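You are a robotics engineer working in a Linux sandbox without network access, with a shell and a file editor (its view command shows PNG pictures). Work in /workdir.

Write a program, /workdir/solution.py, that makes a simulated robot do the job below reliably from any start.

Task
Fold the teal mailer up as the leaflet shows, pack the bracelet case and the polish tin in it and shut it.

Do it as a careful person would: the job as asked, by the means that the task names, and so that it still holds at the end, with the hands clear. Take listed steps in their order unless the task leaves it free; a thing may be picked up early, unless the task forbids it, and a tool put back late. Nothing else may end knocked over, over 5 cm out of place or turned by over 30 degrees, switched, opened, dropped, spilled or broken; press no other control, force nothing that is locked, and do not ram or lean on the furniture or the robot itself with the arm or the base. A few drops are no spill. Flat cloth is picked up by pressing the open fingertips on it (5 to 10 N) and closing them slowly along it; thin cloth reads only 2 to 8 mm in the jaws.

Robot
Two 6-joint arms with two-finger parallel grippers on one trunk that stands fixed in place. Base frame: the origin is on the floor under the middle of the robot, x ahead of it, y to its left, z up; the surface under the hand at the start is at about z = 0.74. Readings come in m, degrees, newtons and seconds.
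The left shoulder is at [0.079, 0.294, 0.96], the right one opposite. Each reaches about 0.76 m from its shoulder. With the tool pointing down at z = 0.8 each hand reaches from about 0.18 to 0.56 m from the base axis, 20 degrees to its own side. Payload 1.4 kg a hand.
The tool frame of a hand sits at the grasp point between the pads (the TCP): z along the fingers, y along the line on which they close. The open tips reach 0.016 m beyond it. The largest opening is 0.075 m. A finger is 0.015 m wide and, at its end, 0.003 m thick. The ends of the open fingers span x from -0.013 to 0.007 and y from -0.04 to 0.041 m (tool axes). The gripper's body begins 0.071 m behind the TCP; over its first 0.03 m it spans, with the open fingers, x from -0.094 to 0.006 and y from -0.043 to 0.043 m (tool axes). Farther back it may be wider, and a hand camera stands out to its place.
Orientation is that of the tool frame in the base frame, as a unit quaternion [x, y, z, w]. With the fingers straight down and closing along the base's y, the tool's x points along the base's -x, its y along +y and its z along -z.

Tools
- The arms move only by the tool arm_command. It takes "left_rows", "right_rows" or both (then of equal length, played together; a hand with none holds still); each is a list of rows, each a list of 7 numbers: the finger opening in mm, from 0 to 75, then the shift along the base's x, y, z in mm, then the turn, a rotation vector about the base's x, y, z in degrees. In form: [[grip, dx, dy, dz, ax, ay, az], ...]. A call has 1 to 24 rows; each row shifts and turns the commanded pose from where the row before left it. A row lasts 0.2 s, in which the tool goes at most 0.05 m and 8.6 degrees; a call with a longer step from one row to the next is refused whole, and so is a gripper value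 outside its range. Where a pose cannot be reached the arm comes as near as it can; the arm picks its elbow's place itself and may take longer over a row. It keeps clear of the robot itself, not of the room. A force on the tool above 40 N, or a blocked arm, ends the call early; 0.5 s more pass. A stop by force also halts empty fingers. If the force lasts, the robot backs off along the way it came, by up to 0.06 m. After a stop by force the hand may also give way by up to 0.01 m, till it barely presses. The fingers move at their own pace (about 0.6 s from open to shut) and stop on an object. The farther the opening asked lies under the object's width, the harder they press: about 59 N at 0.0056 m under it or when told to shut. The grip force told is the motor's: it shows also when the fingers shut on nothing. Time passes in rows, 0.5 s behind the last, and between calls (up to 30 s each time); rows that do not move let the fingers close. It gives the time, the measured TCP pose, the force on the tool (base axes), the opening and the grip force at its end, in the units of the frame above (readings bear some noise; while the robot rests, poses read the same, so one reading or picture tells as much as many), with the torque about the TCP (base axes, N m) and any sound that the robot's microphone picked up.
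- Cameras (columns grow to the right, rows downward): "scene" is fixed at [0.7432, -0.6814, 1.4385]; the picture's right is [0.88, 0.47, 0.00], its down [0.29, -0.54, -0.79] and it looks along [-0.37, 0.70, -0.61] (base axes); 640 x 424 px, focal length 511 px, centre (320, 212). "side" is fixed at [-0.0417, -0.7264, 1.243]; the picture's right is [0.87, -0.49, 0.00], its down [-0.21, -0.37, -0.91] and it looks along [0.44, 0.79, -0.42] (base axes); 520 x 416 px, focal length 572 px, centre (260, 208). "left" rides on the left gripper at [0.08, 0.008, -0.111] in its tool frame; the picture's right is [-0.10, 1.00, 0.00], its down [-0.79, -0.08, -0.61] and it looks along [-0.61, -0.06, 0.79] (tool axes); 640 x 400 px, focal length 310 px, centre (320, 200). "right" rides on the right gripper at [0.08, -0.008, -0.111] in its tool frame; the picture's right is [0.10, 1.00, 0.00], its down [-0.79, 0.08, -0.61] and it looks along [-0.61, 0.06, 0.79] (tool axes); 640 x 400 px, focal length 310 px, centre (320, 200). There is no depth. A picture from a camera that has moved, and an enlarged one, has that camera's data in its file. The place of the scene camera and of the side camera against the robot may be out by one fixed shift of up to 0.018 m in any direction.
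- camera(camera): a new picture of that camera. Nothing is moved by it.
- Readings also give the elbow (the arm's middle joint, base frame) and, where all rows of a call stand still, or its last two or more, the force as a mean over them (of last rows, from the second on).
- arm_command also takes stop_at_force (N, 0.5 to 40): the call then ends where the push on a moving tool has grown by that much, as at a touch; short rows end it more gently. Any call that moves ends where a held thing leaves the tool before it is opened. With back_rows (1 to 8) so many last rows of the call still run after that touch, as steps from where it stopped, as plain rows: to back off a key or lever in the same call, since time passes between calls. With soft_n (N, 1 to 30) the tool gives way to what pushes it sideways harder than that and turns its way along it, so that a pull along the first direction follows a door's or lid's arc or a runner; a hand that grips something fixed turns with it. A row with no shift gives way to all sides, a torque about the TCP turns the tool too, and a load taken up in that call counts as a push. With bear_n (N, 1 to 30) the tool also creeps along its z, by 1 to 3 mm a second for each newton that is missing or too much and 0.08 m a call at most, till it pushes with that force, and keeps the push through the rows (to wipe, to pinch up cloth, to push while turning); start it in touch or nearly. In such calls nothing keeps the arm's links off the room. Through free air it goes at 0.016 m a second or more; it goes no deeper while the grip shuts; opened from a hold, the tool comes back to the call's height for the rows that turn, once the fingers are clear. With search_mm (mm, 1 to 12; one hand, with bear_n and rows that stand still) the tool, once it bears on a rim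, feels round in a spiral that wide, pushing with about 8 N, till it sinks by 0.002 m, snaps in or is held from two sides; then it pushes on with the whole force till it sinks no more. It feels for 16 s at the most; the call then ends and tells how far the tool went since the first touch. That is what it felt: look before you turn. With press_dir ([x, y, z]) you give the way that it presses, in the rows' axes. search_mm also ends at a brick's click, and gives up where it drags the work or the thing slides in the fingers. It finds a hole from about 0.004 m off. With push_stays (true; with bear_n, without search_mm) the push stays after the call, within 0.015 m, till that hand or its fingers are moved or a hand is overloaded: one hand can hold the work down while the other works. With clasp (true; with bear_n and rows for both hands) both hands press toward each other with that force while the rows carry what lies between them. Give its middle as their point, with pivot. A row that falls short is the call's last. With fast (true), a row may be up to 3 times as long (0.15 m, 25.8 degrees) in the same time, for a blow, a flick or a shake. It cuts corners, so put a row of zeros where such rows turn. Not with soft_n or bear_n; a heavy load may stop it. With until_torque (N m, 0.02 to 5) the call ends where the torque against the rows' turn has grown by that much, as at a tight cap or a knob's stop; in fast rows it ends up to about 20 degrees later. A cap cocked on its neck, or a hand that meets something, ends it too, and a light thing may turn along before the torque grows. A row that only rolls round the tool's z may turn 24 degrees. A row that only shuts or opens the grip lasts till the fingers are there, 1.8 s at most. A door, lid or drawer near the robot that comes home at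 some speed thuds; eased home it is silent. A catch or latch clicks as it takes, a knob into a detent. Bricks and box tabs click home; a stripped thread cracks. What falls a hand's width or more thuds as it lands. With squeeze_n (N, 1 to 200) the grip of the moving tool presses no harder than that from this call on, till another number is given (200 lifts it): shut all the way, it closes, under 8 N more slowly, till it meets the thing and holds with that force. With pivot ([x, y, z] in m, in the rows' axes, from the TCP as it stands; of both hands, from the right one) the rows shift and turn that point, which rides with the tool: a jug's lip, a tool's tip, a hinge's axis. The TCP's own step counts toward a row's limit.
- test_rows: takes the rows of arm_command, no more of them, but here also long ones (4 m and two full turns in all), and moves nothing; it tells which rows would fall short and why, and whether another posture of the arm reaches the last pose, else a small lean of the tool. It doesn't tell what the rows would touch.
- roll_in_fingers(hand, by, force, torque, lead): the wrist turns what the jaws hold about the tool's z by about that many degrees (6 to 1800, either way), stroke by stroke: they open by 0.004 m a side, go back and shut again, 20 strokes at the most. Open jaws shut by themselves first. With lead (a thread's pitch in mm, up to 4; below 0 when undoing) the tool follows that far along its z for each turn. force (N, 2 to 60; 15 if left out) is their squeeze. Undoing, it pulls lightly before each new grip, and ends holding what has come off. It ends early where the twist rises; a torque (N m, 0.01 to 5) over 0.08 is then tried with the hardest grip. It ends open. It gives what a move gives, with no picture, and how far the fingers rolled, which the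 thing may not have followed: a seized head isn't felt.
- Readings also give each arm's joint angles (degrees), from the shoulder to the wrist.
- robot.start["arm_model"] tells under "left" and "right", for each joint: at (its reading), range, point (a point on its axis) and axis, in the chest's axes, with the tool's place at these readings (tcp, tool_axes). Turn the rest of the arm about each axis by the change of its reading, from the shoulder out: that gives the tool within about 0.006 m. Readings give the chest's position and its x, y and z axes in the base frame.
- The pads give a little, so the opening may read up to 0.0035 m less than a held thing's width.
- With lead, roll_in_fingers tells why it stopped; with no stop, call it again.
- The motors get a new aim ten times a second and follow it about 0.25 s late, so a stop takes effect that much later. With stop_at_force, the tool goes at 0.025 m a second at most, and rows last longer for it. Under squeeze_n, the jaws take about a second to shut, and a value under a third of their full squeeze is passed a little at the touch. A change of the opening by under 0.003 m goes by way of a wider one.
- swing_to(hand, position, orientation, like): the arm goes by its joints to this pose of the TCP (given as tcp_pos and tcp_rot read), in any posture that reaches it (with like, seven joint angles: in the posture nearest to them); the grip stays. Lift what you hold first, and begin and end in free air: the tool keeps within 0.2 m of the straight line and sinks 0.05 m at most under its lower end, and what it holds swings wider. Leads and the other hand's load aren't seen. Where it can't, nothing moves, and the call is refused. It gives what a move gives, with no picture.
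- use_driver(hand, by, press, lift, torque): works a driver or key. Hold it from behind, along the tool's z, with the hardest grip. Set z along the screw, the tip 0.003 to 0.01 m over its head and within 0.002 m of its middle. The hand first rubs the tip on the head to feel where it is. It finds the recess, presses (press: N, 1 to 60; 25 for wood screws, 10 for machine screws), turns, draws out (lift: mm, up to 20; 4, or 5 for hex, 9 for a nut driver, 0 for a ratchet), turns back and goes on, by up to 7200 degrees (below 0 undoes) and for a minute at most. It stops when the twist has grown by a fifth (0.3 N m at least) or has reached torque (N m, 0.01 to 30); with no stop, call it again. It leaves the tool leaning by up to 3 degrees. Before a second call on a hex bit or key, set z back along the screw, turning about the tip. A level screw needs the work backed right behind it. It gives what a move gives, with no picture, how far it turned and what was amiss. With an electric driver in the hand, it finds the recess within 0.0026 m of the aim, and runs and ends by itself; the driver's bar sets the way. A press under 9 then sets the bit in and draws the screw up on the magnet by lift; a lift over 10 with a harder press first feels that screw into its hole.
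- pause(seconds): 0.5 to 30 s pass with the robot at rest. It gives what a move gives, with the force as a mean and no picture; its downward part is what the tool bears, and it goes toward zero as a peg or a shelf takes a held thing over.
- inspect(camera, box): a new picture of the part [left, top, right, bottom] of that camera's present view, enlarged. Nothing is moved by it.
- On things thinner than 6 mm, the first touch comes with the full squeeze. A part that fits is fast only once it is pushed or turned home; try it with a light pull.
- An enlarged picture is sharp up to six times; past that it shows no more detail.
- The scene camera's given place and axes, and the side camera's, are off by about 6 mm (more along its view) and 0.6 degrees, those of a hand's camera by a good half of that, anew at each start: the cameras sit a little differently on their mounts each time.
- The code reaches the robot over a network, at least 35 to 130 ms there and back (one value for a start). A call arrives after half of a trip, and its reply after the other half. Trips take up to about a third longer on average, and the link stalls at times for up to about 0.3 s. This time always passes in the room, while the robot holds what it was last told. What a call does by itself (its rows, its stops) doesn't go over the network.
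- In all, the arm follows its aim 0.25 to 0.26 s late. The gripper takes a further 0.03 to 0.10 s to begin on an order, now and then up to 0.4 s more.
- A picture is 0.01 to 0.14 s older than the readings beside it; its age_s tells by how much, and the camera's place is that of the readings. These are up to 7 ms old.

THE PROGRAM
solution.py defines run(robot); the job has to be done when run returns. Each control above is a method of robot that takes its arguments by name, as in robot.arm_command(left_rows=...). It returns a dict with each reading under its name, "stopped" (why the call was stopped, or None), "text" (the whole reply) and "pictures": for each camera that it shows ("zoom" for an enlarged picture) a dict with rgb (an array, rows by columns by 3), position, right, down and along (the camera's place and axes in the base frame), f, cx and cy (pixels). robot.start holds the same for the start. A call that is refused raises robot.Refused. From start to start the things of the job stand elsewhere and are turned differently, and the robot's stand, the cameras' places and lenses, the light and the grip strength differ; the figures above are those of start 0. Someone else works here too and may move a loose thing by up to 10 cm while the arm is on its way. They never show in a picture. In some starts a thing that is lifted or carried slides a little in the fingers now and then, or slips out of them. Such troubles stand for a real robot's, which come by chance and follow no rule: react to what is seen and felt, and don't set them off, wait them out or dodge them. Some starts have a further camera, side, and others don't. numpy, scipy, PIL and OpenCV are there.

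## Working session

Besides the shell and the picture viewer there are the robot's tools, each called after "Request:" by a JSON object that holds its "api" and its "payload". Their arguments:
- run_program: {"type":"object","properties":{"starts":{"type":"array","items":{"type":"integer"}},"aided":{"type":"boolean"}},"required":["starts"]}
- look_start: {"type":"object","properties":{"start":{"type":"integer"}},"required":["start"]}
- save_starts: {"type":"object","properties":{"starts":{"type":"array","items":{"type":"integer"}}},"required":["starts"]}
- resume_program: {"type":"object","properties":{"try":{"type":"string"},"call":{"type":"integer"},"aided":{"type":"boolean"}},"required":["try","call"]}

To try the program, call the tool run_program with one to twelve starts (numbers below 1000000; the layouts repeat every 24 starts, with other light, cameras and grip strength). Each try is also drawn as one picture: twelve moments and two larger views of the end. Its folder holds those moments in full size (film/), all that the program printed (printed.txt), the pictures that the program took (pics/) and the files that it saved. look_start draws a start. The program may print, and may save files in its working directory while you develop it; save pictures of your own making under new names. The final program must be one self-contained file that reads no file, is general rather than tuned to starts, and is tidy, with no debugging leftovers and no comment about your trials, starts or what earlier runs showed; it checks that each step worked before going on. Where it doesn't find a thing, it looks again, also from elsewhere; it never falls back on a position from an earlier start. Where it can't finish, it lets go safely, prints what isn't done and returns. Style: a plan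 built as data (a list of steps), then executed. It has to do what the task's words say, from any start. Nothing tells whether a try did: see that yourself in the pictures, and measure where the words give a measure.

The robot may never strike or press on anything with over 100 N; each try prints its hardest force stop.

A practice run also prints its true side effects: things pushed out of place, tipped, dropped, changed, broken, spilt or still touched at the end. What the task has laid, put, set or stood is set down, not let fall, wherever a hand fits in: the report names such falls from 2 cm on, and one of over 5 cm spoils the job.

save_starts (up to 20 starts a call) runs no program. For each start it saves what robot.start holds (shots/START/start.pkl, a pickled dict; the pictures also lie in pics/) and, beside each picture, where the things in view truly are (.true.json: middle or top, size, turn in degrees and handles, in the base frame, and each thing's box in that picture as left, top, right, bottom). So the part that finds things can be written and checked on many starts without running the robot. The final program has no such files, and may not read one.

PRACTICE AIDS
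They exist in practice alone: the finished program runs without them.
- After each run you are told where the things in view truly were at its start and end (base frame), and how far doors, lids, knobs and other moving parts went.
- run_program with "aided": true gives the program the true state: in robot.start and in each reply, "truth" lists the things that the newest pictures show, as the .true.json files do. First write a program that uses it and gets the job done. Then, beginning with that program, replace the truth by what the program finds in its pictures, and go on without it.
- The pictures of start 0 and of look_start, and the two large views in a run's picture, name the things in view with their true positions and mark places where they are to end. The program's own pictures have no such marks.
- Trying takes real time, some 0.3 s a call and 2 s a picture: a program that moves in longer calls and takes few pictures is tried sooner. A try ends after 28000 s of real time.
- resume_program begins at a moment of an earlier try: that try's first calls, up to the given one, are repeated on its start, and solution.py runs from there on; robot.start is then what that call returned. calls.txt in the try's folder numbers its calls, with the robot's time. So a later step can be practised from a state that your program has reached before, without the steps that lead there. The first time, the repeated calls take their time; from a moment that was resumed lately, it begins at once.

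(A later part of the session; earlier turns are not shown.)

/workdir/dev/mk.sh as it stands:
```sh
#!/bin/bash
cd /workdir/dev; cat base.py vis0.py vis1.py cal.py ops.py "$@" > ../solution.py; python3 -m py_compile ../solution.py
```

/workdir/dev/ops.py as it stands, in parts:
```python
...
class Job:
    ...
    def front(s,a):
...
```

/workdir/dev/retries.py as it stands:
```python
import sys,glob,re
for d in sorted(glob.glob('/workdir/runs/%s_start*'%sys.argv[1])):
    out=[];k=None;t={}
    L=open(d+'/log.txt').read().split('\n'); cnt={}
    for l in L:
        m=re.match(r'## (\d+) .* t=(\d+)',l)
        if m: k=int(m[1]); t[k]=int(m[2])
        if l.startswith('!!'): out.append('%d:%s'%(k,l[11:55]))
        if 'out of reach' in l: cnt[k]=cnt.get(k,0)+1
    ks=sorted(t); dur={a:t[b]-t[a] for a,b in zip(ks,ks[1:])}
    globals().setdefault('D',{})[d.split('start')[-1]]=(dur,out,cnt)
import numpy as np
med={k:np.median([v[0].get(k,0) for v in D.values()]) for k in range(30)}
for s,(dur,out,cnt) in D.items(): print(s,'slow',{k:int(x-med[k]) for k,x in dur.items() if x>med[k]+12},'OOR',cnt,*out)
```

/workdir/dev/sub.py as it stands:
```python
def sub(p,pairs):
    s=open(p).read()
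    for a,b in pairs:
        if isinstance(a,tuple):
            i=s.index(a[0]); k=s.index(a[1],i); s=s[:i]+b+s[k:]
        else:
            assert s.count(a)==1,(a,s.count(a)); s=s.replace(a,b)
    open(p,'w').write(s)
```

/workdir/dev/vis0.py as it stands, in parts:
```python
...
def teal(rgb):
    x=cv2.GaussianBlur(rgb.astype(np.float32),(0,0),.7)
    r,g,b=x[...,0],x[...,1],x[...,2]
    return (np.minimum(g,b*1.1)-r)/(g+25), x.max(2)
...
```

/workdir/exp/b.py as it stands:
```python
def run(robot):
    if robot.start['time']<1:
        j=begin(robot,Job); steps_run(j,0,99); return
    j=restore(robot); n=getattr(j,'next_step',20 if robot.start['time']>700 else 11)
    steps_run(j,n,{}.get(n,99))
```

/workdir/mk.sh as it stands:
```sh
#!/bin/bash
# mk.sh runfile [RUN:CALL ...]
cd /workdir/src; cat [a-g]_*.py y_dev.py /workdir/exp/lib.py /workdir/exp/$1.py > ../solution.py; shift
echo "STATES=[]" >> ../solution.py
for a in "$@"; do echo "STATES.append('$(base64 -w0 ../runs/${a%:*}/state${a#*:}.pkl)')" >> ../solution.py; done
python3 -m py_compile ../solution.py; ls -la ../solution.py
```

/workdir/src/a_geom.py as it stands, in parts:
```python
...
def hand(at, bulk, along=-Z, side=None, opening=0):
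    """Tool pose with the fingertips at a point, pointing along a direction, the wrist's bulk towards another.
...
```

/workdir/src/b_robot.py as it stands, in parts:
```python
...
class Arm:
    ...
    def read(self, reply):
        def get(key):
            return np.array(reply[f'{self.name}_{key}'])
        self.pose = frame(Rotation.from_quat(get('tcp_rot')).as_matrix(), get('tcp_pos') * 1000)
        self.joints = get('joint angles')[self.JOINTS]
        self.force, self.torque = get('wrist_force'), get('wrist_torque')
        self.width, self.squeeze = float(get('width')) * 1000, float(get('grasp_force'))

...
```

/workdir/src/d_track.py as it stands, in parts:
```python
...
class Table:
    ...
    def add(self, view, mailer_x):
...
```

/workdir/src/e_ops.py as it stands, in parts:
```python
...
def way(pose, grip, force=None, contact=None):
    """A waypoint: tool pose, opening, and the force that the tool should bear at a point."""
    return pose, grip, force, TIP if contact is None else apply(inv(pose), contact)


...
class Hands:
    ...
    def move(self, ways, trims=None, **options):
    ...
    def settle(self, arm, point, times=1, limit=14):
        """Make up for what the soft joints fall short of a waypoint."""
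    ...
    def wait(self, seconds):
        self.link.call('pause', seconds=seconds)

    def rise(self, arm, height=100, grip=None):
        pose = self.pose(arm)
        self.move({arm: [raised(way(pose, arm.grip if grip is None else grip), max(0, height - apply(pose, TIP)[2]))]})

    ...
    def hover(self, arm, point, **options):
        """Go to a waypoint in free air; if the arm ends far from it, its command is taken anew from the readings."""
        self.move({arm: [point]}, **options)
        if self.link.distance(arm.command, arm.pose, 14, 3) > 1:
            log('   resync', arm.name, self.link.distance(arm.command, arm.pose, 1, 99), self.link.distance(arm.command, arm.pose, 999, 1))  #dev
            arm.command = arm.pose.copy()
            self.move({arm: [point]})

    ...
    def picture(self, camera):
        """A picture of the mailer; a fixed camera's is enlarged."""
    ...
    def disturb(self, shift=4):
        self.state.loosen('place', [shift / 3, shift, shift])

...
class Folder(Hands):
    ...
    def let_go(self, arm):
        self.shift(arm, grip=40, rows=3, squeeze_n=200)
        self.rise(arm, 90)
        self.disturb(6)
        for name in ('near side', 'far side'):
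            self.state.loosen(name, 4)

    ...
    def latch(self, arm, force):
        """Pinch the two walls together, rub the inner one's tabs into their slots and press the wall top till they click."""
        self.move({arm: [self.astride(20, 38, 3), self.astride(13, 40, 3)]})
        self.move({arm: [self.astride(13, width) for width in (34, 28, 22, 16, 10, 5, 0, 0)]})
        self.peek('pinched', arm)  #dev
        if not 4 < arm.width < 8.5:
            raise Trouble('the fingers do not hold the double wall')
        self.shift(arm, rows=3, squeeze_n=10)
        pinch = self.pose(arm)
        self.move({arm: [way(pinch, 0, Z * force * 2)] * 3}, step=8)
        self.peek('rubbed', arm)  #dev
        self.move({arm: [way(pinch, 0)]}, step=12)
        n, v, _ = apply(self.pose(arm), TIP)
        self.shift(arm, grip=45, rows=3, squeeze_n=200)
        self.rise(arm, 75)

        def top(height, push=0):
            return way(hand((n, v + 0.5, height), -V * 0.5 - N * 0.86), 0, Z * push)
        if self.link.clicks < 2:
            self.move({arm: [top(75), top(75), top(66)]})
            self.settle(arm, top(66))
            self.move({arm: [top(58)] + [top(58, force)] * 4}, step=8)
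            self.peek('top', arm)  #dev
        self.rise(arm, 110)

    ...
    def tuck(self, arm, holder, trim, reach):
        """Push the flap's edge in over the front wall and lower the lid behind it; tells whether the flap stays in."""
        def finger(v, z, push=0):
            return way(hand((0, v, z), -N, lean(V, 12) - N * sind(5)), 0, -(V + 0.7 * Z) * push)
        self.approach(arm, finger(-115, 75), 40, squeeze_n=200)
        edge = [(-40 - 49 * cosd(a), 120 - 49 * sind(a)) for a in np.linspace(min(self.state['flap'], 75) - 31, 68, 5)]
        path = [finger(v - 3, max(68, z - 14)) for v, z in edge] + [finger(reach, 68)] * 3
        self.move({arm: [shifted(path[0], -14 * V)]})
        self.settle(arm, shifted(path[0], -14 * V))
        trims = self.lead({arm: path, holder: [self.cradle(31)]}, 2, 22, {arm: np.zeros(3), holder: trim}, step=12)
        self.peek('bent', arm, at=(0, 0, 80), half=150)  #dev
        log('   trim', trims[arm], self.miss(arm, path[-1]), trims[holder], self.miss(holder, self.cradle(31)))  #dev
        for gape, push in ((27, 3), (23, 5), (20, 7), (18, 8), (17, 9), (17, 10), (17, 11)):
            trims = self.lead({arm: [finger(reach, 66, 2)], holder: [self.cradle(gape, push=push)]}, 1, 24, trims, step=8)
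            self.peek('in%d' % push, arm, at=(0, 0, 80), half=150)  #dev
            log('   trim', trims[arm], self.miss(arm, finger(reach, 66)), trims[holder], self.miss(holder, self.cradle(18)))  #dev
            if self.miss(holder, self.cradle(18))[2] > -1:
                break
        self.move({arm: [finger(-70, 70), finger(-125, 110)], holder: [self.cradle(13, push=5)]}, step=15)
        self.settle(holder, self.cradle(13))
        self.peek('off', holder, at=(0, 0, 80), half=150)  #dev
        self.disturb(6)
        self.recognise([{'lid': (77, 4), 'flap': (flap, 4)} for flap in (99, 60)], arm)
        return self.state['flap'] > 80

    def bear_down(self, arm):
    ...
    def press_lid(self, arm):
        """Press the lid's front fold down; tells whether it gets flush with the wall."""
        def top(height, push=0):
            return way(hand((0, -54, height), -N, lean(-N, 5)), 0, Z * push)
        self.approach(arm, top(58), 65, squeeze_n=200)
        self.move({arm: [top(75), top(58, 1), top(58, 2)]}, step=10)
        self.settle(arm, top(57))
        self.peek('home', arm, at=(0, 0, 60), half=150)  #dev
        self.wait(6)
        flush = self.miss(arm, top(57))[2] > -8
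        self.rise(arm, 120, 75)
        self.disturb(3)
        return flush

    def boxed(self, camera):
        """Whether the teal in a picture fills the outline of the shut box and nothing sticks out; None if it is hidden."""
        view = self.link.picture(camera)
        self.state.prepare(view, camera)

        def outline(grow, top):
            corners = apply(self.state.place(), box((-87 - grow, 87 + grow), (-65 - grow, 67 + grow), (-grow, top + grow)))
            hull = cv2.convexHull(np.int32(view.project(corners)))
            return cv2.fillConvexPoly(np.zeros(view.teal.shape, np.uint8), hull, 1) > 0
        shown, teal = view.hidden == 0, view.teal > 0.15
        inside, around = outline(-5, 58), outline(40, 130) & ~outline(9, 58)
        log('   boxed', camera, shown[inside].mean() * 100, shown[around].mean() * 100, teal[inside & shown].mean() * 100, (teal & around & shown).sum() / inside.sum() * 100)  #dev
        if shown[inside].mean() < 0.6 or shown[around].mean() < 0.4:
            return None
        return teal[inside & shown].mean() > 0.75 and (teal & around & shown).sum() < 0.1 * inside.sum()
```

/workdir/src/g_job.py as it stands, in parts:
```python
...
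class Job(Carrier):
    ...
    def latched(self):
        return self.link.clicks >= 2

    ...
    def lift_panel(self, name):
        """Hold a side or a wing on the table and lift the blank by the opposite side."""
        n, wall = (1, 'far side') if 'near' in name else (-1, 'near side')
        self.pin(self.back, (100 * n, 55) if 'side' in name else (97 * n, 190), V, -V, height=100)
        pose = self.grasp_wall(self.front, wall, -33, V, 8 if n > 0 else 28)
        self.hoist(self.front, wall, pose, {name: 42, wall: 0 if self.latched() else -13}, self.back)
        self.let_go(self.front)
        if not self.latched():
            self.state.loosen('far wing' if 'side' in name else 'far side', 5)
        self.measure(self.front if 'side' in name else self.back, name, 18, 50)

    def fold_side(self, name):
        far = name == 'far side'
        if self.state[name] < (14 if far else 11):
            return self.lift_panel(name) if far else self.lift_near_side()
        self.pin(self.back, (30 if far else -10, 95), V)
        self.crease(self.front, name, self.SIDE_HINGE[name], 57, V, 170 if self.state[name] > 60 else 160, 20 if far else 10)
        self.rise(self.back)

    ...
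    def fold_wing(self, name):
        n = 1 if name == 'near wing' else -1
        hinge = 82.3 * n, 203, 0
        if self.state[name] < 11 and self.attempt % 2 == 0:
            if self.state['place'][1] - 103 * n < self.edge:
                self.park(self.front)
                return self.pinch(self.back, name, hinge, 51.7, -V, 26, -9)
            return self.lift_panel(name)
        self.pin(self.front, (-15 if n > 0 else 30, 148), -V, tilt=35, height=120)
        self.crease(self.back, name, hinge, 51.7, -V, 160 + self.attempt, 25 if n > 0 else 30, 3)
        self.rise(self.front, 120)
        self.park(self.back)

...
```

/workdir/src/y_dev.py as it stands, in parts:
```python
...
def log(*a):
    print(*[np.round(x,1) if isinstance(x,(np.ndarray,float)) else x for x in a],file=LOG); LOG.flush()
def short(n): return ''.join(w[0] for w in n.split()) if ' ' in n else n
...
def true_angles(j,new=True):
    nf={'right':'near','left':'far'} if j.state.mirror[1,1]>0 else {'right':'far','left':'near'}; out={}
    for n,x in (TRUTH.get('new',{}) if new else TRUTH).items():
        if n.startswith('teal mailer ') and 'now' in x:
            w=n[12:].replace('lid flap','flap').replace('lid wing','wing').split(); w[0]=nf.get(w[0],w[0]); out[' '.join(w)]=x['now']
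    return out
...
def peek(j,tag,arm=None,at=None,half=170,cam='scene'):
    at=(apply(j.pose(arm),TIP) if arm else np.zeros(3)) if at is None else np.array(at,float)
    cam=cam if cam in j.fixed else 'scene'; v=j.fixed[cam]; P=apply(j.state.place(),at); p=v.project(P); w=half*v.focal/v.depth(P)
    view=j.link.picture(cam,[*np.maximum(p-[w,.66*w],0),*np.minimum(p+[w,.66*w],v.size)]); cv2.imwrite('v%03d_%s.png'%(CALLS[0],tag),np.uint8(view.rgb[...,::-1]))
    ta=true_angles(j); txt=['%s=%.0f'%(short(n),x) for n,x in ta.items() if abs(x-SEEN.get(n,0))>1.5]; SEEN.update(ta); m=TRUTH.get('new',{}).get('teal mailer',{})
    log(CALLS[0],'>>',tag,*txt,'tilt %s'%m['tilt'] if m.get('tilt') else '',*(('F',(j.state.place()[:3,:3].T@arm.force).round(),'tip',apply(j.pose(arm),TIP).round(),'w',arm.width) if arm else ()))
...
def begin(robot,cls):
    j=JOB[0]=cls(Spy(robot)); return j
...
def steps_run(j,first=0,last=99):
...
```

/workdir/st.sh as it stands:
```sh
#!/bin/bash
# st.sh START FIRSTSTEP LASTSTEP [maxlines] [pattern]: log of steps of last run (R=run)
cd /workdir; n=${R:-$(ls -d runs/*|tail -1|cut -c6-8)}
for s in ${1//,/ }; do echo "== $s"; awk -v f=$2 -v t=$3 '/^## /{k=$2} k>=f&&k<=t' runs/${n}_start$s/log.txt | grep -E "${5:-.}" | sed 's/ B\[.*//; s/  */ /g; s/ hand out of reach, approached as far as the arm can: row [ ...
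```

```bash
cd /workdir; ./st.sh 34 18 18 22 '>>|heard|!!' | cut -c1-100; python3 - <<'P'
exec(open('/workdir/dev/sub.py').read())
sub('/workdir/src/g_job.py',[
("        if self.state[name] < (14 if far else 11):\n","        if self.state[name] < (14 if far else 11) and self.attempt % 4 < 3:\n"),
("""        self.let_go(self.front)
        if not self.latched():
""","""        self.let_go(self.front)
        self.done.add(name)
        if not self.latched():
"""),
("""        n = 1 if name == 'near wing' else -1
        hinge = 82.3 * n, 203, 0
        if self.state[name] < 11 and self.attempt % 2 == 0:
""","""        n = 1 if name == 'near wing' else -1
        hinge = 82.3 * n, 203, 0
        if self.attempt % 2 == 0 and (self.state[name] < 11 or not (self.attempt or name in self.done)):
"""),
("160 + self.attempt, 25 if n > 0 else 30, 3)","(150 if n > 0 else 159) + 3 * self.attempt, 25 if n > 0 else 30, 3)"),
])
sub('/workdir/src/e_ops.py',[
("[{'lid': (77, 4), 'flap': (flap, 4)} for flap in (99, 60)], arm)","[{'lid': (lid, 4), 'flap': (flap, 4)} for lid, flap in ((77, 99), (91, 87), (77, 60))], arm)"),
("        return self.state['flap'] > 80\n","        return self.state['flap'] > 76\n"),
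("[way(pinch, 0, Z * force * 2)] * 3}, step=8)","[way(pinch, 0, Z * force * 2)] * 3}, step=8, stop_at_force=28)"),
("""        if self.link.clicks < 2:
            self.move({arm: [top(75), top(75), top(66)]})
            self.settle(arm, top(66))
            self.move({arm: [top(58)] + [top(58, force)] * 4}, step=8)
            self.peek('top', arm)  #dev
""","""        self.move({arm: [top(75), top(75), top(66)]})
        self.settle(arm, top(66))
        self.move({arm: [top(58)] + [top(58, force)] * 4}, step=8)
        self.peek('top', arm)  #dev
"""),
("< 0.1 * inside.sum()","< 0.18 * inside.sum()"),
("shown[around].mean() * 100, teal[inside & shown].mean() * 100,","shown[around].mean() * 100, teal[inside & shown].sum() * 100 / (1 + (inside & shown).sum()),"),
])
sub('/workdir/exp/b.py',[("j=begin(robot,Job); steps_run(j,0,99); return","""j=begin(robot,Job)
        if steps_run(j,0,99):
            j.hover(j.front,way(hand((70,0,150),-N),75))
            for k in range(3): j.link.picture(j.front.name); log('creep',{short(n):x for n,x in true_angles(j).items() if n in('lid','flap','back wall')}); j.wait(30)
        return""")])
P
./mk.sh b
```

```text
== 34
457 >> pinched iw=109 wt=71 F [-1 1 0] tip [ 0 -66 12] w 5.3
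 [459] heard: click, click
460 >> rubbed iw=92 wt=89 F [ 4 -4 19] tip [ -3 -64 -0] w 5.8
-rw-r--r-- 1 agent agent 108279 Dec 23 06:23 ../solution.py
```

```bash
cd /workdir; awk '/^## /{k=$2} k>=18{ if (match($0,/wt=[0-9]+/)) print k, $1,$2,$3, substr($0,RSTART,RLENGTH)}' runs/078_start34/log.txt | tr '\n' ';' | cut -c1-600; echo; grep -h heard runs/078_start34/log.txt; ./st.sh 34 27 28 20 '>>' | cut -c1-100
```

```text
18 457 >> pinched wt=71;18 460 >> rubbed wt=89;22 549 >> hoisted wt=80;22 554 left 0.68 wt=80;23 559 right 0.74 wt=80;23 581 right 0.77 wt=80;24 586 right 0.89 wt=80;24 599 left 0.83 wt=80;25 612 left 0.92 wt=80;25 623 left 0.86 wt=80;26 637 left 0.84 wt=80;26 648 left 0.75 wt=80;27 651 left 0.76 wt=80;27 655 right 0.79 wt=80;27 666 left 0.92 wt=80;27 685 scene 0.72 wt=80;27 685 side 0.00 wt=80;27 685 left 0.94 wt=80;27 685 scene 0.73 wt=80;27 685 side 0.00 wt=80;27 685 left 0.76 wt=80;27 697 scene 0.89 wt=80;27 697 side 0.00 wt=80;27 697 left 0.70 wt=80;27 697 scene 0.85 wt=80;27 697 side 0.4

  [459] heard: click, click
== 34
658 >> a47 lid=45 bw=90 F [4 3 3] tip [-3 46 84] w 75.0
664 >> cradle lid=62 F [0 2 0] tip [ 1 41 64] w 75.0
673 >> bent flap=113 lid=57 F [ 2 -2 -0] tip [ 1 -52 67] w 0.0
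675 >> in3 flap=117 F [ 0 -4 0] tip [ -0 -51 69] w 0.0
677 >> in5 flap=112 lid=62 F [-1 -5 -1] tip [ -0 -56 67] w 0.0
679 >> in7 flap=103 lid=74 F [-1 -6 -1] tip [ 1 -61 63] w 0.0
682 >> off bw=88 lid=94 flap=86 F [-3 -1 0] tip [-2 37 43] w 75.0
690 >> down bw=90 lid=92 nbe=93 flap=88 F [-1 1 3] tip [-3 36 41] w 75.0
694 >> free lid=94 flap=86 nbe=90 bw=88 
702 >> home F [-2 1 -0] tip [ 1 -53 55] w 0.0
711 >> end 
```

```bash
cd /workdir; python3 - <<'P'
exec(open('/workdir/dev/sub.py').read())
sub('/workdir/src/e_ops.py',[
("""        self.rise(arm, 75)

        def top(height, push=0):
            return way(hand((n, v + 0.5, height), -V""","""        self.rise(arm, 75)
        self.press_top(arm, n, v + 0.5, force)

    def press_top(self, arm, n, v, force):
        \"\"\"Press the wall top down with the shut fingertips.\"\"\"
        def top(height, push=0):
            return way(hand((n, v, height), -V"""),
("""        self.rise(arm, 120, 75)
        self.disturb(3)
        return flush""","""        self.rise(arm, 75)
        self.press_top(arm, 0, -62.5, 6)
        self.rise(arm, 120, 75)
        self.disturb(3)
        return flush"""),
])
P
./mk.sh b; cp -r src src_bak_079
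```

```text
-rw-r--r-- 1 agent agent 108495 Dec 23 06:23 ../solution.py
```

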